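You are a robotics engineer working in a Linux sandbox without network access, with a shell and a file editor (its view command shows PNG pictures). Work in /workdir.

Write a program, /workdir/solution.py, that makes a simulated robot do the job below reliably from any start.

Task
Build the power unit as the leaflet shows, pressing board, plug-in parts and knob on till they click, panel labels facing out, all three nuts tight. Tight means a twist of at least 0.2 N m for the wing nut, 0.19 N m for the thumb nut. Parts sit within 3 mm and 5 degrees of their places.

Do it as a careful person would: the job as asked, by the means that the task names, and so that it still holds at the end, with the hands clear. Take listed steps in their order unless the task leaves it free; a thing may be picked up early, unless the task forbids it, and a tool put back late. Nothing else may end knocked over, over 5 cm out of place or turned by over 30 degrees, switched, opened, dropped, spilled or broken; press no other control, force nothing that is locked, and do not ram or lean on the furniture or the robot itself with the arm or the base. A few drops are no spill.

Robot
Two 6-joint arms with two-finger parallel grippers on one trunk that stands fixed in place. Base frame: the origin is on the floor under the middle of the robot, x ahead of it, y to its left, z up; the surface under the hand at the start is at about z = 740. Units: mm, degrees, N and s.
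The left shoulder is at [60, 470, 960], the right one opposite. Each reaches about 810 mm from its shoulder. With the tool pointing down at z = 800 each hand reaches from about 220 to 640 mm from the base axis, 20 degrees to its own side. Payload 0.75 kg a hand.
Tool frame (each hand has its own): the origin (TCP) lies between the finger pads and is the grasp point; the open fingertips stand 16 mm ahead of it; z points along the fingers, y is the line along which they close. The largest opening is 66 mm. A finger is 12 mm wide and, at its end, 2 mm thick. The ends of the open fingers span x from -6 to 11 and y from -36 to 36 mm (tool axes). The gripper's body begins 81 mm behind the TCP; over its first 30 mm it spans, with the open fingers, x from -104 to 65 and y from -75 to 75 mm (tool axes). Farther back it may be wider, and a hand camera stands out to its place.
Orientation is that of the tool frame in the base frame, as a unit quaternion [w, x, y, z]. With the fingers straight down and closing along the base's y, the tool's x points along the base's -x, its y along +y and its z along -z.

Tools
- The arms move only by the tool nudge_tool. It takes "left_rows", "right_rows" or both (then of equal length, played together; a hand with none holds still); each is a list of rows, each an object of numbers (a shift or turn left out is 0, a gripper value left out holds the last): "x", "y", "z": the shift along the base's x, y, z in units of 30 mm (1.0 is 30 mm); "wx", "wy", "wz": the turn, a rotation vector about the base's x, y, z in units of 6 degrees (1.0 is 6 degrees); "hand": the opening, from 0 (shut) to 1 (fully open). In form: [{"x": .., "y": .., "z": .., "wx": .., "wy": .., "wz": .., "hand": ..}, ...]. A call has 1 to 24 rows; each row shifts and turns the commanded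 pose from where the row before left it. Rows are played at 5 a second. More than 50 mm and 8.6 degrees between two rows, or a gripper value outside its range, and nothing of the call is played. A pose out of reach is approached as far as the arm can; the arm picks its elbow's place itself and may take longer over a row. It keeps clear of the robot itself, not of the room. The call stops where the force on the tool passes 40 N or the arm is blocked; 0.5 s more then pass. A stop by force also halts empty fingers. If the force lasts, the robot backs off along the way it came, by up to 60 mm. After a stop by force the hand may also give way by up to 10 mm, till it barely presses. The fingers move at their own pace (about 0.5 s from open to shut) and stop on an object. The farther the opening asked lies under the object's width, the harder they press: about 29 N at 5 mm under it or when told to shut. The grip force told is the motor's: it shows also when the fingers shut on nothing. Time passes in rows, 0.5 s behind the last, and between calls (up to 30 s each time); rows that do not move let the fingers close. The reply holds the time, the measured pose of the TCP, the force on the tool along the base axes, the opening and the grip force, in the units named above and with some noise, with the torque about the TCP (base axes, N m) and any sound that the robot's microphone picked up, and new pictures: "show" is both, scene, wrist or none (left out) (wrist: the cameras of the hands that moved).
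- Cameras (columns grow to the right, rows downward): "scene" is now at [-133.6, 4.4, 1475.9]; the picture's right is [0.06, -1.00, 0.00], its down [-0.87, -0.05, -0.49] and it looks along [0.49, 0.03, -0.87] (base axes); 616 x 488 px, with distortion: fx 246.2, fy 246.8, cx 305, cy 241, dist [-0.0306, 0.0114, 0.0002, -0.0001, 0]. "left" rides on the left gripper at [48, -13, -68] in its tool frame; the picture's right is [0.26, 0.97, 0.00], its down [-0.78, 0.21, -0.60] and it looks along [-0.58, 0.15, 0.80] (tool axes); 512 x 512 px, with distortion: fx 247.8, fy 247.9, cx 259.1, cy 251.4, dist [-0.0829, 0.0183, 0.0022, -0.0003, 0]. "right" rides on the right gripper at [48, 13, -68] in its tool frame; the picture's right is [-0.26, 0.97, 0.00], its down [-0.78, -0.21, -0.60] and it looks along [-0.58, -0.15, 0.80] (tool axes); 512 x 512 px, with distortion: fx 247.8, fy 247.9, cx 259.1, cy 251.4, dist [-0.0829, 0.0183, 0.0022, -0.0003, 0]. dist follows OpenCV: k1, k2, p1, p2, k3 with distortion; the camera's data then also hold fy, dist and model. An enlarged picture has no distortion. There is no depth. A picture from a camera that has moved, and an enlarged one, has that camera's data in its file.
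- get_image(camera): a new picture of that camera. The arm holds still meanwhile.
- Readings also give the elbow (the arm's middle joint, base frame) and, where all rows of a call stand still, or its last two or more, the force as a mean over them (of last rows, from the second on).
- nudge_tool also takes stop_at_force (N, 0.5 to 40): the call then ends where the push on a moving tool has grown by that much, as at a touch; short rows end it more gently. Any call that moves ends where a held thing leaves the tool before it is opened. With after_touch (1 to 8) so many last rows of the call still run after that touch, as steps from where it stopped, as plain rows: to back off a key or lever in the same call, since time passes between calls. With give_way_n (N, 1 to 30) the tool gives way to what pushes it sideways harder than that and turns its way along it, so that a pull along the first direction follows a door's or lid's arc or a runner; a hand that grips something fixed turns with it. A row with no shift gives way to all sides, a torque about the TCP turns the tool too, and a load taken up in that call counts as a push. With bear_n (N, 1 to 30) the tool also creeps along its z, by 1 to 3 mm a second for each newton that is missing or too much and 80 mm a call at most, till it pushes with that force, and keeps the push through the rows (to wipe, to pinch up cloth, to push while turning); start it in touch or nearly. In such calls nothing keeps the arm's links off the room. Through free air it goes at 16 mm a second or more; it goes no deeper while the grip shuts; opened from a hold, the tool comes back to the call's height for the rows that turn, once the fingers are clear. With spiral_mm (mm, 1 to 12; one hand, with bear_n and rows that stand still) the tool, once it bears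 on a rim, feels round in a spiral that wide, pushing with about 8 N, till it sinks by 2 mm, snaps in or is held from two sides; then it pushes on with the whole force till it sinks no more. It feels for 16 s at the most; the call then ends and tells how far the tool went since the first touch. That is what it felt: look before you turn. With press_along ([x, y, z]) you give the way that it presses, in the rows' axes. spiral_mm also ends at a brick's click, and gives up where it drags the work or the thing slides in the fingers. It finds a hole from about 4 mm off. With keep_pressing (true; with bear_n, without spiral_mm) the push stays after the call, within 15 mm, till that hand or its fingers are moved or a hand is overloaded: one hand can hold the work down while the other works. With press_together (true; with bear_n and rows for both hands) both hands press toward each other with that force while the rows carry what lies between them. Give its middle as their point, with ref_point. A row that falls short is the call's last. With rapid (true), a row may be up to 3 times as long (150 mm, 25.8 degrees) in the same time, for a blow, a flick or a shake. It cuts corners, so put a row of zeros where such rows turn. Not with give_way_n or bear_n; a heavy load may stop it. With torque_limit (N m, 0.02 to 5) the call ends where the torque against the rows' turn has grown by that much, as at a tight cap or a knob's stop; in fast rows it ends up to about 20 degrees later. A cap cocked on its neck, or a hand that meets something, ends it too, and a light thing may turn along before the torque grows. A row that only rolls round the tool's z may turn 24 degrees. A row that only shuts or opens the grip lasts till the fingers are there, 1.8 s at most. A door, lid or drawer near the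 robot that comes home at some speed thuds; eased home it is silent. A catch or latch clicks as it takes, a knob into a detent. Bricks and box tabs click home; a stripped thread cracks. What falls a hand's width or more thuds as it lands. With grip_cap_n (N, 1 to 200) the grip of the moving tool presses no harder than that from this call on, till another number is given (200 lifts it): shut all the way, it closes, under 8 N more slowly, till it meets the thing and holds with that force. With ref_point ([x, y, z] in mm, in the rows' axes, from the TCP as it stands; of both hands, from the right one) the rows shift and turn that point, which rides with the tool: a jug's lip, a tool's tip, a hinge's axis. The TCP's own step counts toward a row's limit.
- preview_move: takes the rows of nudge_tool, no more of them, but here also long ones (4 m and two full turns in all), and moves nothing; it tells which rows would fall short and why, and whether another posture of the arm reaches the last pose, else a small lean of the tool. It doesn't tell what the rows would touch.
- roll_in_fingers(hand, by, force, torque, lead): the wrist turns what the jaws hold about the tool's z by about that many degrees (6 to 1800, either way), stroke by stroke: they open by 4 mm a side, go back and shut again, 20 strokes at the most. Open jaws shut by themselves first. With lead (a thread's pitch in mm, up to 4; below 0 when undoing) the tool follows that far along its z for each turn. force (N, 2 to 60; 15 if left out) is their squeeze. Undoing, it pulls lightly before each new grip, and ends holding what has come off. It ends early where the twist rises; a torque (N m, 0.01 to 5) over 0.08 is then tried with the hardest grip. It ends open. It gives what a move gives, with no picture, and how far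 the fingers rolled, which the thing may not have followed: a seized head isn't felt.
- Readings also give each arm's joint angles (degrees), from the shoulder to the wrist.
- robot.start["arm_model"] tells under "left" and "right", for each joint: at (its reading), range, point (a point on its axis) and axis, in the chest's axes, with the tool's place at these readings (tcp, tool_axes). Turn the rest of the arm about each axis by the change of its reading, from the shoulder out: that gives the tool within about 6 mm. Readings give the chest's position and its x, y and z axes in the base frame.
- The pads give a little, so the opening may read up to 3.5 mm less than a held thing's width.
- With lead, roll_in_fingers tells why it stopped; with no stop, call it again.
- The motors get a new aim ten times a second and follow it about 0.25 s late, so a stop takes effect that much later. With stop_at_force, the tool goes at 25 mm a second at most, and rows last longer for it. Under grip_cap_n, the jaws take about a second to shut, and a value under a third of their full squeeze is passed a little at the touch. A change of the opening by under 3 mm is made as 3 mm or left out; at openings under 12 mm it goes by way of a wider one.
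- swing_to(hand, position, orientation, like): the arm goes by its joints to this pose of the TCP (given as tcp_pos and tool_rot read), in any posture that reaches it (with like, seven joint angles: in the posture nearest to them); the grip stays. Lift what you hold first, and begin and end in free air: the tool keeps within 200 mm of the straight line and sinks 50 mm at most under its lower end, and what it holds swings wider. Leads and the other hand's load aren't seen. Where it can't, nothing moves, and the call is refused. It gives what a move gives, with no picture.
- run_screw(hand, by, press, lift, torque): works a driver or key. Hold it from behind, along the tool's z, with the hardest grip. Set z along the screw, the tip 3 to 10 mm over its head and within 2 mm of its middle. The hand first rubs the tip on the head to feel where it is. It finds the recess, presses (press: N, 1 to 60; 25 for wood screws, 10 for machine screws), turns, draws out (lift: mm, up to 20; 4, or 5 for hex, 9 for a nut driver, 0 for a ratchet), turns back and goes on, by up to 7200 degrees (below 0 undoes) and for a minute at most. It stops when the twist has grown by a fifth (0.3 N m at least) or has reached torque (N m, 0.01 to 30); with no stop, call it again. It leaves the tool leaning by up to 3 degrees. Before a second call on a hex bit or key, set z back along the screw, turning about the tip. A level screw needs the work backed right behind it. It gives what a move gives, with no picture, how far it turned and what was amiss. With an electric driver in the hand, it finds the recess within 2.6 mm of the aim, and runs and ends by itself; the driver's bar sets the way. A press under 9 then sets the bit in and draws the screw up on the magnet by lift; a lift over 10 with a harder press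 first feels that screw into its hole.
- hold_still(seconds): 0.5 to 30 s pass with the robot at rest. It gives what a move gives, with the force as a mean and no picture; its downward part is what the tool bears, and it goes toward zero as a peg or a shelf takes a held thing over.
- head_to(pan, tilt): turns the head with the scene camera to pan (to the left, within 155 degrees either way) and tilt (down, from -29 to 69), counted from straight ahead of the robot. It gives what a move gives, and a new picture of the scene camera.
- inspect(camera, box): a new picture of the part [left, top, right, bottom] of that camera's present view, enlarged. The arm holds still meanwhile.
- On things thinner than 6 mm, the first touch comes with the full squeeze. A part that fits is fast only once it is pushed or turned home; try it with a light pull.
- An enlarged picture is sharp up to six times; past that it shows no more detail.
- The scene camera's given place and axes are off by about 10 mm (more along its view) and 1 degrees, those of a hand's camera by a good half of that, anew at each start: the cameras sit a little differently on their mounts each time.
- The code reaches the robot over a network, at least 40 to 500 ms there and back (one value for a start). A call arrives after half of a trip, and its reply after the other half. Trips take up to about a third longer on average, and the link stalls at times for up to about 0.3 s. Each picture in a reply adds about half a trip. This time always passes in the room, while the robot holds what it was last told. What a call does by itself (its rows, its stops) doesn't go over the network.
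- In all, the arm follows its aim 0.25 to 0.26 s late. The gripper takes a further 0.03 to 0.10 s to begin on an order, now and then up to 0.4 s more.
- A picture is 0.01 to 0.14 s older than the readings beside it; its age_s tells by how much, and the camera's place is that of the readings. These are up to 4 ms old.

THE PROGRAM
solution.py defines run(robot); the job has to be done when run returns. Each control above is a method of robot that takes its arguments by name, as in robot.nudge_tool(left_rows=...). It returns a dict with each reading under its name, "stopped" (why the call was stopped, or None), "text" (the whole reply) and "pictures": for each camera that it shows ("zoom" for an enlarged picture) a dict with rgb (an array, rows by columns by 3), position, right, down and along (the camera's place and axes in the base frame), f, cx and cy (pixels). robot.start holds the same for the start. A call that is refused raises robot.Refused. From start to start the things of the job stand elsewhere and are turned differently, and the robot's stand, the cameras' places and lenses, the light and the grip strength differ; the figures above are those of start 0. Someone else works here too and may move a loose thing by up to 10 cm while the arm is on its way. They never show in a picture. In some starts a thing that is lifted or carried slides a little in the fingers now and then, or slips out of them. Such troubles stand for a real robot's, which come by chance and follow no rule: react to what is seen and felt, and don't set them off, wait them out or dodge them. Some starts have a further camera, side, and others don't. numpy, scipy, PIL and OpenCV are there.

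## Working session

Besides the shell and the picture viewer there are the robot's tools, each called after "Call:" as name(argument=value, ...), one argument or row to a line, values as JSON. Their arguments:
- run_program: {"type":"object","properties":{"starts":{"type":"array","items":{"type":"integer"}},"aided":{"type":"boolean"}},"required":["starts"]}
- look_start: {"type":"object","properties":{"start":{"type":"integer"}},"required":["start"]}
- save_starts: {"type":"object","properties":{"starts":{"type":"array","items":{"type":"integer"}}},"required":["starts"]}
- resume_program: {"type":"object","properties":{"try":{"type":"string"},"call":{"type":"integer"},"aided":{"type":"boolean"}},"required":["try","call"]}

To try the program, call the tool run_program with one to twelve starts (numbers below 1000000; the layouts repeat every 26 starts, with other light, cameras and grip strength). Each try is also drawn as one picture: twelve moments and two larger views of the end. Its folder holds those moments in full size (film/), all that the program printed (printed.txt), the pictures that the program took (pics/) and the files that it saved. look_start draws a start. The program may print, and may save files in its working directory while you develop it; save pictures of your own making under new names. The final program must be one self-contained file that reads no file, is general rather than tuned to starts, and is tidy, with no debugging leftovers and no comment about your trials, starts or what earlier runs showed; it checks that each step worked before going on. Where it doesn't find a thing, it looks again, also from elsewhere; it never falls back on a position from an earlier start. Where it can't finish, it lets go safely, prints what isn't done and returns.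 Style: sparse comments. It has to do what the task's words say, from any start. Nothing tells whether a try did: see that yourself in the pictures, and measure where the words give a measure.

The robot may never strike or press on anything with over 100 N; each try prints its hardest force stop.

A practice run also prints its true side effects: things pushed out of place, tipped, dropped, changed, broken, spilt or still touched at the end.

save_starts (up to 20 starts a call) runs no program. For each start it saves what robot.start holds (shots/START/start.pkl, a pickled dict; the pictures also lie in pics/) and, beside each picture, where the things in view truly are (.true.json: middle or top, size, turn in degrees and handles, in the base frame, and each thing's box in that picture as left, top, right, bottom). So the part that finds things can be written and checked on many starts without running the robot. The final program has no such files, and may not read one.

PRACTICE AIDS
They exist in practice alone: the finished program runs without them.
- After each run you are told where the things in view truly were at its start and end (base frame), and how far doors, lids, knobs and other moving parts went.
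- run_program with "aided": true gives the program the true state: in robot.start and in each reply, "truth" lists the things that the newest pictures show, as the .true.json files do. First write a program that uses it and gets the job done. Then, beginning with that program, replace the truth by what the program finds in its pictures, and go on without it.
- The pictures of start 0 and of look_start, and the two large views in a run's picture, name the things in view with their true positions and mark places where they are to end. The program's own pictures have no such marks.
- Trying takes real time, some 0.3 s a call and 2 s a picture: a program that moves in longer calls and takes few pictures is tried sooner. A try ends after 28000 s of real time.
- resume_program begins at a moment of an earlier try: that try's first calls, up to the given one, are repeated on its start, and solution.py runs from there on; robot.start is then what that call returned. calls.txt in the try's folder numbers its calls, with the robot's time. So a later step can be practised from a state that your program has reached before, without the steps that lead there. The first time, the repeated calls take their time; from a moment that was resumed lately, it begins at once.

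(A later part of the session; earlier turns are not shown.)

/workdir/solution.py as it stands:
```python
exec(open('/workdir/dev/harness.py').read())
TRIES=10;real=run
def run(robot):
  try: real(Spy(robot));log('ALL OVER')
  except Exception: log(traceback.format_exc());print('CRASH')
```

```bash
cd /workdir && cat src/m_build.py
```

```text
# ---------------------------------------------------------------- handling parts

AIM_SHIFTS = np.array([(0, 0, 0), (0, 0, 0), (-1.2, 0, 0), (1.2, 0, 0), (0, 1.2, 0), (0, -1.2, 0), (-2.4, 0, 0), (2.4, 0, 0)])


def slipping(twists, torque):
    """Whether the fingers have begun to slide round a nut that is tight."""
    return max(twists) > max(torque + 0.02, twists[-1] + 0.07) or sum(twist > torque - 0.02 for twist in twists) > 10


class Hands:
    def __init__(self, robot):
        self.arms = [Arm(robot, side) for side in SHOULDERS]
        self.world, self.load, self.shifts = World(self.arms), None, cycle(AIM_SHIFTS)

    def opening(self, T, width, relief, most):
        """The widest opening that leaves the fingers clear of the neighbours."""
        return next((min(width + room, OPENING) for room in range(most, 5, -2)
                     if relief.pinch(T, min(width + room, OPENING), True) < 0), width + 5)

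    def hover(self, arm, T, relief, least, width=None):
        points = self.load.hull if self.load else np.zeros((0, 3))
        height = max(least, relief.lift(apply(T, np.vstack([hand_at(width or arm.width), points]))) + 12)
        self.world.make_way(arm)
        arm.travel(arm.aloft(T, height, 3.5), relief, width, points)

    def take(self, arm, T, width, name):
        """Comes down from the hover to T and grips."""
        arm.slide(arm.aloft(T, arm.tool[2, 3] - T[2, 3] - 6, 1.5))
        arm.poise(T, PAD, 0.6)
        for most in (14, 6):
            if 1.8 < arm.tool[2, 3] - T[2, 3] < most:
                arm.close_in(T, PAD)
        if width == PANEL_HEIGHT:
            arm.sink([2] * 4)
        log("at", offset(T, arm.tool) * U)  #D
        if arm.tool[2, 3] > T[2, 3] + 3:
            arm.kin.shunned.append(T)
            raise Trouble(f"the fingers do not get down round the {name}")
        arm.grip(0)
        log("grip", arm.width, arm.reply[arm.side + "_grasp_force"])  #D
        if arm.width < 0.35 * width - 0.5 or abs(arm.width + 1.2 - width) > 3.5:
            arm.grip(width + 10)
            raise Trouble(f"a poor grip on the {name}")

    def pick(self, thing, route):
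        world = self.world
        for _ in range(4):
            cost, arm, approach, grasp, width = route.pick(thing.pose)
            if arm is None:
                raise Trouble(f"no way to grip the {thing.name} and bring it there")
            planned = thing.pose @ approach
            log("== pick", thing.name, cost, arm.side, width, np.arccos(-planned[2, 2] * 0.9999) / DEG)  #D
            self.hover(arm, planned, world.relief(), 35, self.opening(planned, width, route.relief, thing.kind.room))
            if not world.sight(arm, thing, thing.kind.prior, 10):
                thing.lost = True
                raise Trouble(f"the {thing.name} is not where it was")
            if not thing.told:
                raise Trouble(f"the {thing.name} lies differently")
            if (abs(offset(planned, thing.pose @ approach)) < np.repeat((14, 12 * DEG), 3)).all():
                break
        else:
            raise Trouble(f"the {thing.name} is seen somewhere else each time")
        self.take(arm, thing.pose @ approach, width, thing.name)
        self.load, thing.fallen = Load(arm, thing, grasp, width), False
        arm.rise(max(route.relief.lift(apply(thing.pose, thing.kind.hull), True), 0) + 18, 8)
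        self.check_load()

    def check_load(self, doubt=0.0, thorough=False):
        """Feels and looks that the part is in the fingers; a panel that is held by its faces takes a thorough check to see."""
        load = self.load
        if load.held and load.width < 3 and thorough:
            self.world.sight_panel(load)
        if not load.held or load.width > 3 and not self.world.sight_held(load, doubt):
            raise Trouble(f"the {load.thing.name} has slipped")

    def let_go(self, relief):
        load, arm = self.load, self.load.arm
        arm.relax()
        load.thing.pose, self.load = arm.tool @ load.pose, None
        arm.grip(self.opening(arm.tool, max(load.width, arm.width), relief, min(load.thing.kind.room, 14)))
        arm.rise(36, 10)

    def set_down(self, pose, relief):
        load, arm = self.load, self.load.arm
        self.hover(arm, pose @ inv(load.pose), relief, 32)
        if not load.held:
            raise Trouble(f"the {load.thing.name} has slipped")
        load.thing.lost = not self.world.sight_held(load)
        T = pose @ inv(load.pose)
        if load.seen:
            arm.poise(raised(T, -2), PAD, 0)
        for _ in range(2):
            if arm.tool[2, 3] > T[2, 3] + 1.5:
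                arm.sink([2.5] * 18)
        log("down", offset(T, arm.tool) * U)  #D
        if load.seen and arm.tool[2, 3] > T[2, 3] + 5:
            self.world.free[cells_of(apply(pose, load.thing.kind.hull))] = False
            raise Trouble(f"something is in the way of the {load.thing.name}")
        self.let_go(relief)
        load.thing.pose = pose

    def hand_over(self, along, lean):
        """Passes a panel to the other hand, which takes its upper edge this far from the middle, and leaning away."""
        load, thing, giver, relief = self.load, self.load.thing, self.load.arm, self.world.relief(self.load.thing)
        taker, away = self.world.other_arm(giver), rz(np.pi * (apply(inv(load.pose), -60 * UP)[0] > 0))
        grasp = away @ shift(along, 0, 42) @ ry(lean * DEG) @ DOWN @ shift(-PAD)
        self.world.make_way(giver)
        giver.travel(self.world.meeting(load, grasp) @ inv(load.pose), relief, None, load.hull)
        self.check_load()
        thing.pose = giver.tool @ load.pose
        taker.travel(thing.pose @ grasp @ shift(0, 0, -70), relief, 30)
        taker.slide(thing.pose @ grasp, 8)
        taker.grip(0)
        log("handed", offset(thing.pose @ grasp, taker.tool) * U, taker.width, giver.width, taker.q / DEG, giver.q / DEG)  #D
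        taken = Load(taker, thing, grasp, 2)
        self.load, leaving = (taken, load) if taken.held else (load, taken)
        leaving.arm.grip(leaving.width + 28)
        leaving.arm.slide(leaving.arm.tool @ shift(0, 0, -70), 8)
        self.world.make_way(self.load.arm)
        if self.load is load:
            raise Trouble(f"the other hand has missed the {thing.name}")

    def stand_in_rack(self):
        """Stands the held panel in the rack, which also turns it straight in the fingers."""
        thing, rack = self.load.thing, self.world.named("rack")
        arm, relief = self.world.nearest_arm(rack.middle), self.world.relief(thing)
        while self.load.width == PANEL_HEIGHT or self.load.arm is not arm:
            self.hand_over(*((55, 40) if self.load.arm is arm else (40, 10)))
        load = self.load
        slot = min(rack.pose @ STOCK["rack"][0][1] @ KINDS[thing.name].twins, key=lambda T: arm.kin.strain(T @ load.grasp))
        self.hover(arm, slot @ load.grasp, relief, 70)
        self.check_load(thorough=True)
        straight = shift(apply(inv(load.pose), PAD) - apply(load.grasp, PAD)) @ load.grasp
        droop = max(slot[2, 3] - apply(slot @ straight, load.hull)[:, 2].min(), 0)
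        arm.poise(raised(slot @ straight, 16 + droop), PAD)
        arm.close_in(raised(slot @ straight, 16 + droop), PAD)
        load.pose = inv(straight)
        if not self.feed(slot, 5):
            raise Trouble(f"the {thing.name} does not go into the rack")
        self.let_go(relief)
        thing.lost = True

    def look_ahead(self, thing, route):
        """A large part hides the unit, so the arm that is to put it in looks at the unit beforehand."""
        if thing.name in LARGE:
            _, arm, _, grasp, width = route.pick(thing.pose)
            if arm and route.put(arm, grasp, width)[2]:
                self.world.check_unit(self.world.face(self.world.named("chassis").middle, 230, UP, [arm]))

    def carry(self, thing, route):
        """Takes a thing by the route's stops, till it is held fit for the goal, which is returned."""
        for _ in range(6):
            if not self.load:
                self.look_ahead(thing, route)
                self.pick(thing, route)
            cost, pose, there = route.put(self.load.arm, inv(self.load.pose), self.load.width)
            log("put", cost, there, pose[:3, 3])  #D
            if not np.isfinite(cost):
                raise Trouble(f"no place for the {thing.name} as it is held")
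            if there:
                return pose
            self.set_down(pose, route.relief)
            if not len(route.goals):
                return pose
        raise Trouble(f"the {thing.name} does not come to lie right in the hand")

    def aim(self, site, local, relief):
        """Holds the part over its site, ever anew and a little elsewhere. Yields its place as seen from there."""
        world, load, arm = self.world, self.load, self.load.arm
        host = world.named(site.host)
        marks = load.thing.kind.hull * (1, 1, 0) * (len(load.thing.kind.same) < YAWS and not site.torque)

        def seated():
            return host.pose @ local @ inv(load.pose)

        self.hover(arm, host.pose @ shift(site.shy) @ local @ inv(load.pose), relief, site.entry + 34)
        for change in islice(self.shifts, 2 if site.part == "lid" else len(AIM_SHIFTS)):
            self.check_load(thorough=True)
            if load.thing.shape.radius < 70:
                world.check_unit(arm)
            else:
                world.sight_unit(arm, 8)
            swing = norm(offset(load.grasp, inv(load.pose))[3:])
            if slack(arm.kin.rough_joints(seated())) < -4 * DEG or "panel" in site.part and swing > 9 * DEG:
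                raise Trouble(f"the {site.part} has turned in the fingers")
            aside = shift(seated()[:3, :3] @ change * (1, 1, 0) + (site.entry + 2) * UP)
            for again in range(3):
                arm.poise(aside @ seated(), load.pose[:3, 3])
                if not again:
                    self.check_load(doubt=0.1)
                    world.sight_unit(arm)
                arm.close_in(aside @ seated(), load.pose[:3, 3])
                log("at", offset(aside @ seated() @ load.pose, arm.tool @ load.pose) * U)  #D
                if arm.miss(aside @ seated(), apply(load.pose, marks)) < 0.7 + 0.2 * again:
                    break
            yield host.pose @ local
            arm.slide(arm.aloft(seated(), site.entry + 34, 3), 8)
        raise Trouble(f"the {site.part} does not go in")

    def feed(self, place, snug):
        """Lowers the part towards its place, feeling its way; True if less than `snug` is left."""
        load, arm = self.load, self.load.arm
        for _ in range(12):
            long = max(load.height_over(place) - 16, 0)
            arm.sink([3, 3, 3, *[long / (long // 12 + 1)] * int(np.ceil(long / 12)), 3, 3, 3, 3, 3])
            before = load.height_over(place)
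            log("sunk", offset(place, arm.tool @ load.pose) * U)  #D
            if before < snug:
                return True
            arm.jiggle(min(2 * DEG, 1.5 / load.thing.shape.radius))
            log("wiggled", offset(place, arm.tool @ load.pose) * U)  #D
            if load.height_over(place) > before - 1.2:
                break
        return load.height_over(place) < snug

    def push(self, place, snug):
        """Pushes the held part in; False if that only tips it."""
        load, arm = self.load, self.load.arm
        for force in (8, 14, 20, 26):
            if not arm.clicked:
                arm.shove(force)
                log("push", force, offset(place, arm.tool @ load.pose) * U, np.array(arm.reply[arm.side + "_ft_force"]))  #D
            if not arm.clicked:
                self.check_load()
                if norm(offset(place, arm.tool @ load.pose)[3:5]) > 5 * DEG or load.height_over(place) > snug + 1.5:
                    arm.relax()
                    return False
        return True

    def insert(self, site, local, relief):
        """Puts the held part into its site and lets go."""
        self.load.arm.heard = ""
        for k, place in enumerate(self.aim(site, local, relief)):
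            snug = site.snug + 0.12 * k
            if self.feed(place, snug) and (not site.clicks or self.push(place, snug)) or self.load.arm.clicked:
                break
        self.let_go(relief)

    def press(self, arm, thing):
        """Presses on the part below with the fingertips, ever harder till it clicks."""
        top = apply(thing.pose, thing.kind.top)
        T = shift(top - apply(arm.tool, (PAD[0], 0, TIP))) @ arm.tool
        arm.slide(arm.aloft(T, 34, 2))
        arm.grip(6)
        arm.poise(T, PAD, 0.5)
        arm.sink([3] * 5)
        for force in (12, 18, 24, 29, 34):
            if not arm.clicked:
                arm.shove(force)
                log("press", force, offset(T, arm.tool) * U, np.array(arm.reply[arm.side + "_ft_force"]))  #D
        arm.relax()
        arm.rise(25, 10)
        arm.grip(50)

    def screw(self, nut, torque, relief):
        """Gives the nut one stroke, and returns the twists that were felt."""
        (width, upright), axis, chassis = NUT_GRIPS[nut.name], nut.pose[:3, 3], self.world.named("chassis")
        arm = self.world.nearest_arm(axis)
        T = max(plumb(nut.pose) @ nut.kind.same @ upright,
                key=lambda T: len(arm.stroke(about(axis, rz(12 * DEG)) @ T, axis, relief)))
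        self.hover(arm, T, relief, 33, 44)
        if not any(self.world.sight(arm, nut, spread(search / 2, 1, 1, 30), search) for search in (6, 20)):
            chassis.lost = True
            raise Missing(f"the {nut.name} is not seen on its thread")
        log("nut", (inv(chassis.pose) @ nut.pose)[:3, 3])  #D
        T = min(plumb(nut.pose) @ nut.kind.same @ upright, key=lambda T: norm(offset(arm.tool, T)[3:]))
        if norm(offset(arm.tool, T)[3:]) > 12 * DEG or arm.miss(T, PAD) > 14:
            return []
        arm.grip(width + 14)
        self.take(arm, T, width, nut.name)
        held, path = inv(arm.tool) @ nut.pose, arm.stroke(arm.tool, nut.pose[:3, 3], relief)[1:]
        twists, firm = [0.0], arm.width - 1.2
        while len(path) and arm.width > firm and twists[-1] < torque + 0.08 and not slipping(twists, torque):
            rows, path = np.split(path, [1 if max(twists[-3:]) > 0.12 or twists[-1] > 0.08 else 4])
            try:
                twists.append(arm.twist(rows))
            except Stopped:
                break
            log("twist", twists[-1], arm.width)  #D
        arm.relax()
        nut.pose = shift(*(nut.pose - arm.tool @ held)[:2, 3], 0) @ arm.tool @ held
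        arm.grip(width + 14)
        arm.rise(30, 10)
        return twists

    def drag(self, arm, T, move):
        """Pulls the unit along by the stud that the hand grips at T, just as hard as it takes."""
        chassis, way, force = self.world.named("chassis"), unit(move), 3.0
        local = inv(chassis.pose) @ T
        self.hover(arm, T, self.world.relief(), 40, 26)
        self.world.check_unit(arm)
        self.take(arm, chassis.pose @ local, 6, "stud")
        start, done, chassis.lost = arm.tool, 0.0, True
        for _ in range(70):
            before, ahead = arm.tool, shift(way * (done + 4)) @ start
            arm.play([arm.kin.joints(ahead)], push=[np.r_[force * way + (ahead - before)[:3, 3] * (0.15, 0.15, 0), 0, 0, 0]])
            step = (apply(arm.tool, PAD) - apply(before, PAD)) * (1, 1, 0)
            done, force = done + step @ way, np.clip(force + 0.25 * np.clip(6 - step @ way, -6, 5), 1.5, 24)
            chassis.pose = dragged(chassis.pose, apply(local, PAD), unit(step), norm(step))[-1]
            log("drag", done, force, offset(shift(way * done) @ start, arm.tool) * U, arm.width)  #D
            if done > norm(move) - 4:
                break
        arm.relax()
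        arm.grip(26)
        arm.rise(60, 12)
        chassis.lost = not self.world.sight_unit(arm, 25)
```

```bash
cd /workdir && cat dev/harness.py && cat dev/droptest.py && tail -30 runs/044_start63/log.txt | cut -c1-200
```

```text
# dev harness: logging + overlays. exec'd by solution.py
exec(open('/workdir/dev/env.py').read())
import traceback,re
LOG=open('log.txt','w',buffering=1);NOW=[0,0];os.makedirs('v',exist_ok=True)
def fmt(a):
    if isinstance(a,(float,np.floating)): return '%.2f'%a
    if isinstance(a,np.ndarray): return '['+' '.join('%.1f'%x for x in a.ravel())+']'
    return str(a)
def log(*a): print('%d %.0f'%tuple(NOW),*map(fmt,a),file=LOG)
TRUTH=open('truth.pkl','wb')
class Spy:
    def __init__(s,r): s.r=r;s.start=r.start;s.Refused=r.Refused;s.truth=None
    def __getattr__(s,n):
        def f(**k):
            x=getattr(s.r,n)(**k);NOW[0]+=1;NOW[1]=x.get('time',NOW[1])
            if x.get('truth') and n=='get_image': pickle.dump((NOW[0],x['truth']),TRUTH);TRUTH.flush()
            t=[l for l in x['text'].split('\n') if l and not re.match(r'(time|stops so far|chest|head pan|(left|right)(_\w+|_joint angles|_mean force| joints allow.*):)',l)]
            if n in('inspect','get_image'): t=[l for l in t if 'heard' in l]
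            if t: log('  TEXT',' | '.join(t)[:400])
            return x
        return f
_pic=Arm.picture
def pic(s,box=None):
    v=_pic(s,box);v.n=NOW[0];pickle.dump(packview(v),open(f'v/{v.n}.pkl','wb'));return v
Arm.picture=pic
TR=open('trace.txt','w',buffering=1);_nudge=Arm.nudge
def nudge(s,steps,*a,**k):
    try: _nudge(s,steps,*a,**k)
    finally: print(NOW[0],s.side[0],len(steps),fmt(np.sum(steps,0)[:3]),fmt(apply(s.tool,PAD)),fmt(s.q/DEG),fmt(np.array(s.reply[s.side+'_ft_force'])),s.width,file=TR)
Arm.nudge=nudge
def snap(view,bodies,others,text):
    nm={id(s):n for n,s in SHAPES.items()};pickle.dump(dict(text=text,pose=view.pose,tool=view.tool,name=nm.get(id(bodies[0][0])),T=bodies[0][1],others=[(nm[id(s)],T) for s,T in others]),open(f'v/{view.n}.fit','wb'))
    cv2.imwrite(f'v/{view.n}.jpg',lab(draw(view,bodies,[*others,*view.hand]),f'{view.n} {text}')[...,::-1])
def note(*a): log(*a)
def dump(H,i):
    W=H.world;pickle.dump(dict(i=i,arms=[(a.kin.mount,a.kin.errors,a.aim,a.balance,a.lens,a.bench_tint) for a in H.arms],leaflet=W.leaflet,free=W.free,
      things=[(t.name,t.local,t.host and W.things.index(t.host),t.votes) for t in W.things]),open(f'state{NOW[0]}.pkl','wb'));log('#### STATE',i,STEPS[i].part if i<len(STEPS) else '')
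def checkpoint(J): dump(J.hands,len(STEPS)-len(J.sites))
def restore(H,path):
    d=pickle.load(open(path,'rb'));W=H.world;W.leaflet,W.free=d['leaflet'],d['free'];W.things=[Thing(*t[:2]) for t in d['things']];NOW[0]=int(path.split('state')[-1][:-4])
    for t,(_,_,h,v) in zip(W.things,d['things']): t.host,t.votes=None if h is None else W.things[h],v
    for a,x in zip(H.arms,d['arms']): a.kin.mount,a.kin.errors,a.aim,a.balance,a.lens,a.bench_tint=(*x,np.array([.23,0]))[:6]
    return d['i']
TRIES=5
# practice: let each part fall once in mid-carry, then go on with the job
def droptest(J,steps,seed):
    H,W=J.hands,J.world;rng=np.random.default_rng(seed)
    for i in steps:
        site=STEPS[i];J.sites=STEPS[i:];dump(H,i);host=W.named(site.host)
        t=min((t for t in W.things if t.name==site.part and not t.host),key=lambda t:norm(t.middle-host.middle))
        def fall():
            J.get_ready(t) if i<14 else 0;J.refind(t);r=W.route_aside(t) if i>14 or i==4 else J.open_route(t,site);H.pick(t,r);a=H.load.arm
            _,P,_=r.put(a,inv(H.load.pose),H.load.width);way=unit((P-a.tool)[:3,3]*(1,1,0))
            for k in range(50):
                T=shift(way*rng.uniform(0,45)+UP*rng.uniform(8,25))@about(apply(a.tool,PAD),turn(unit(rng.normal(size=3)*(1,1,0))*rng.uniform(15,55)*DEG*(1 if t.shape.radius<50 else .2)))@a.tool
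                if a.kin.strain(T)<2 and r.relief.lift(apply(T,np.vstack([hand_at(60),H.load.hull])))<-5: a.slide(T,20);break
            a.grip(66);a.grip(0);log('== DROPPED',t.name,apply(a.tool@H.load.pose,t.shape.middle));J.recover()
        try:
            if i not in(0,): J.persist(fall)
            if i<14 and i!=4: J.build(site)
            else:
                def right():
                    J.refind(t);log('== rest',t.pose[2,:3]*10)
                    if t.pose[2,2]<.9:
                        G=shift(*t.middle[:2],BENCH)@ANY_TURN;r=Route(W.arms,t.kind,W.relief(t),G);r.add_stops(W.free,t.kind.rests,[t.middle]);H.set_down(H.carry(t,r),r.relief);W.sight(W.face(t.middle,150,UP,W.arms),t,t.kind.prior,8)
                J.persist(right)
        except Trouble as e:
            log('== GAVE UP',e)
            if H.load: H.load.arm.grip(66);H.load=None
            t.lost=False
1166 1604 search front panel [(0.07, 530, 558, 774), (0.1, 523, 581, 774), (0.15, 535, 530, 774), (0.0, 570, 556, 774), (0.0, 570, 576, 774), (0.0, 570, 536, 774), (0.0, 442, 269, 777), (0.27, 442, 28
1175 1626 search front panel [(0.08, 533, 556, 774), (0.1, 523, 581, 774), (0.18, 533, 532, 774), (0.0, 570, 556, 774), (0.0, 570, 576, 774), (0.0, 570, 536, 774), (0.27, 438, 268, 776), (0.25, 441, 2
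1230 1715 search front panel [(0.08, 531, 556, 774), (0.07, 526, 578, 774), (0.11, 528, 530, 774), (0.0, 570, 556, 774), (0.0, 570, 576, 774), (0.0, 570, 536, 774), (0.28, 438, 268, 776), (0.25, 454, 
1230 1715 !!! TROUBLE the front panel is not to be found
1238 1734 search front panel [(0.06, 533, 557, 774), (0.06, 525, 580, 774), (0.15, 535, 530, 774), (0.0, 570, 556, 774), (0.0, 570, 576, 774), (0.0, 570, 536, 774), (0.0, 442, 269, 777), (0.27, 442, 2
1247 1755 search front panel [(0.12, 537, 554, 774), (0.06, 525, 580, 774), (0.15, 535, 530, 774), (0.0, 570, 556, 774), (0.0, 570, 576, 774), (0.0, 570, 536, 774), (0.22, 439, 272, 776), (0.26, 441, 
1302 1844 search front panel [(0.09, 527, 550, 773), (0.18, 526, 582, 774), (0.11, 530, 533, 774), (0.0, 570, 556, 774), (0.0, 570, 576, 774), (0.0, 570, 536, 774), (0.14, 440, 268, 776), (0.25, 441, 
1302 1844 !!! TROUBLE the front panel is not to be found
1310 1863 search front panel [(0.06, 530, 557, 774), (0.09, 524, 580, 774), (0.16, 535, 529, 774), (0.0, 570, 556, 774), (0.0, 570, 576, 774), (0.0, 570, 536, 774), (0.0, 442, 269, 777), (0.23, 442, 2
1319 1885 search front panel [(0.11, 534, 551, 774), (0.09, 524, 580, 774), (0.17, 533, 532, 774), (0.0, 570, 556, 774), (0.0, 570, 576, 774), (0.0, 570, 536, 774), (0.22, 439, 272, 776), (0.25, 442, 
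1374 1974 search front panel [(0.12, 528, 549, 773), (0.08, 524, 576, 774), (0.11, 529, 533, 774), (0.0, 570, 556, 774), (0.0, 570, 576, 774), (0.0, 570, 536, 774), (0.17, 449, 267, 776), (0.24, 443, 
1374 1974 !!! TROUBLE the front panel is not to be found
1382 1992 search front panel [(0.05, 532, 555, 774), (0.07, 524, 579, 774), (0.17, 534, 529, 774), (0.0, 570, 556, 774), (0.0, 570, 576, 774), (0.0, 570, 536, 774), (0.0, 442, 269, 777), (0.27, 442, 2
1391 2014 search front panel [(0.05, 532, 555, 774), (0.07, 524, 579, 774), (0.18, 533, 533, 774), (0.0, 570, 556, 774), (0.0, 570, 576, 774), (0.0, 570, 536, 774), (0.19, 439, 271, 777), (0.25, 442, 
1446 2103 search front panel [(0.07, 526, 562, 774), (0.14, 524, 579, 774), (0.11, 530, 534, 774), (0.0, 570, 556, 774), (0.0, 570, 576, 774), (0.0, 570, 536, 774), (0.24, 439, 269, 776), (0.26, 443, 
1448 2107 sight front panel 0.20 0.29 562 [-1.6 0.4 -0.1 -0.0 -0.0 1.1]
1448 2107 !!! TROUBLE the front panel is not where it was
1457 2124 search front panel [(0.05, 528, 557, 774), (0.07, 524, 578, 774), (0.16, 535, 529, 774), (0.0, 570, 556, 774), (0.0, 570, 576, 774), (0.0, 570, 536, 774), (0.0, 442, 269, 777), (0.25, 441, 2
1466 2146 search front panel [(0.05, 528, 557, 774), (0.07, 524, 578, 774), (0.16, 535, 529, 774), (0.0, 570, 556, 774), (0.0, 570, 576, 774), (0.0, 570, 536, 774), (0.22, 439, 272, 776), (0.26, 441, 
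1521 2235 search front panel [(0.08, 531, 550, 774), (0.13, 524, 579, 774), (0.11, 529, 534, 774), (0.0, 570, 556, 774), (0.0, 570, 576, 774), (0.0, 570, 536, 774), (0.11, 443, 268, 776), (0.24, 443, 
1521 2235 !!! TROUBLE the front panel is not to be found
1529 2254 search front panel [(0.07, 528, 558, 774), (0.1, 524, 581, 774), (0.18, 535, 530, 774), (0.0, 570, 556, 774), (0.0, 570, 576, 774), (0.0, 570, 536, 774), (0.0, 442, 269, 777), (0.25, 442, 28
1538 2275 search front panel [(0.07, 528, 558, 774), (0.1, 524, 581, 774), (0.17, 534, 532, 774), (0.0, 570, 556, 774), (0.0, 570, 576, 774), (0.0, 570, 536, 774), (0.19, 439, 270, 776), (0.25, 442, 2
1593 2365 search front panel [(0.09, 531, 550, 774), (0.12, 524, 578, 774), (0.1, 530, 534, 774), (0.0, 570, 556, 774), (0.0, 570, 576, 774), (0.0, 570, 536, 774), (0.28, 439, 267, 776), (0.23, 444, 2
1593 2365 !!! TROUBLE the front panel is not to be found
1601 2384 search front panel [(0.06, 530, 560, 774), (0.07, 526, 581, 774), (0.09, 531, 531, 774), (0.0, 570, 556, 774), (0.0, 570, 576, 774), (0.0, 570, 536, 774), (0.0, 442, 269, 777), (0.27, 442, 2
1610 2406 search front panel [(0.06, 530, 560, 774), (0.07, 526, 581, 774), (0.09, 531, 531, 774), (0.0, 570, 556, 774), (0.0, 570, 576, 774), (0.0, 570, 536, 774), (0.19, 439, 270, 776), (0.26, 442, 
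1665 2495 search front panel [(0.06, 528, 550, 774), (0.18, 527, 582, 774), (0.11, 529, 531, 774), (0.0, 570, 556, 774), (0.0, 570, 576, 774), (0.0, 570, 536, 774), (0.11, 443, 268, 776), (0.22, 456, 
1665 2495 !!! TROUBLE the front panel is not to be found
1665 2495 ALL OVER
```

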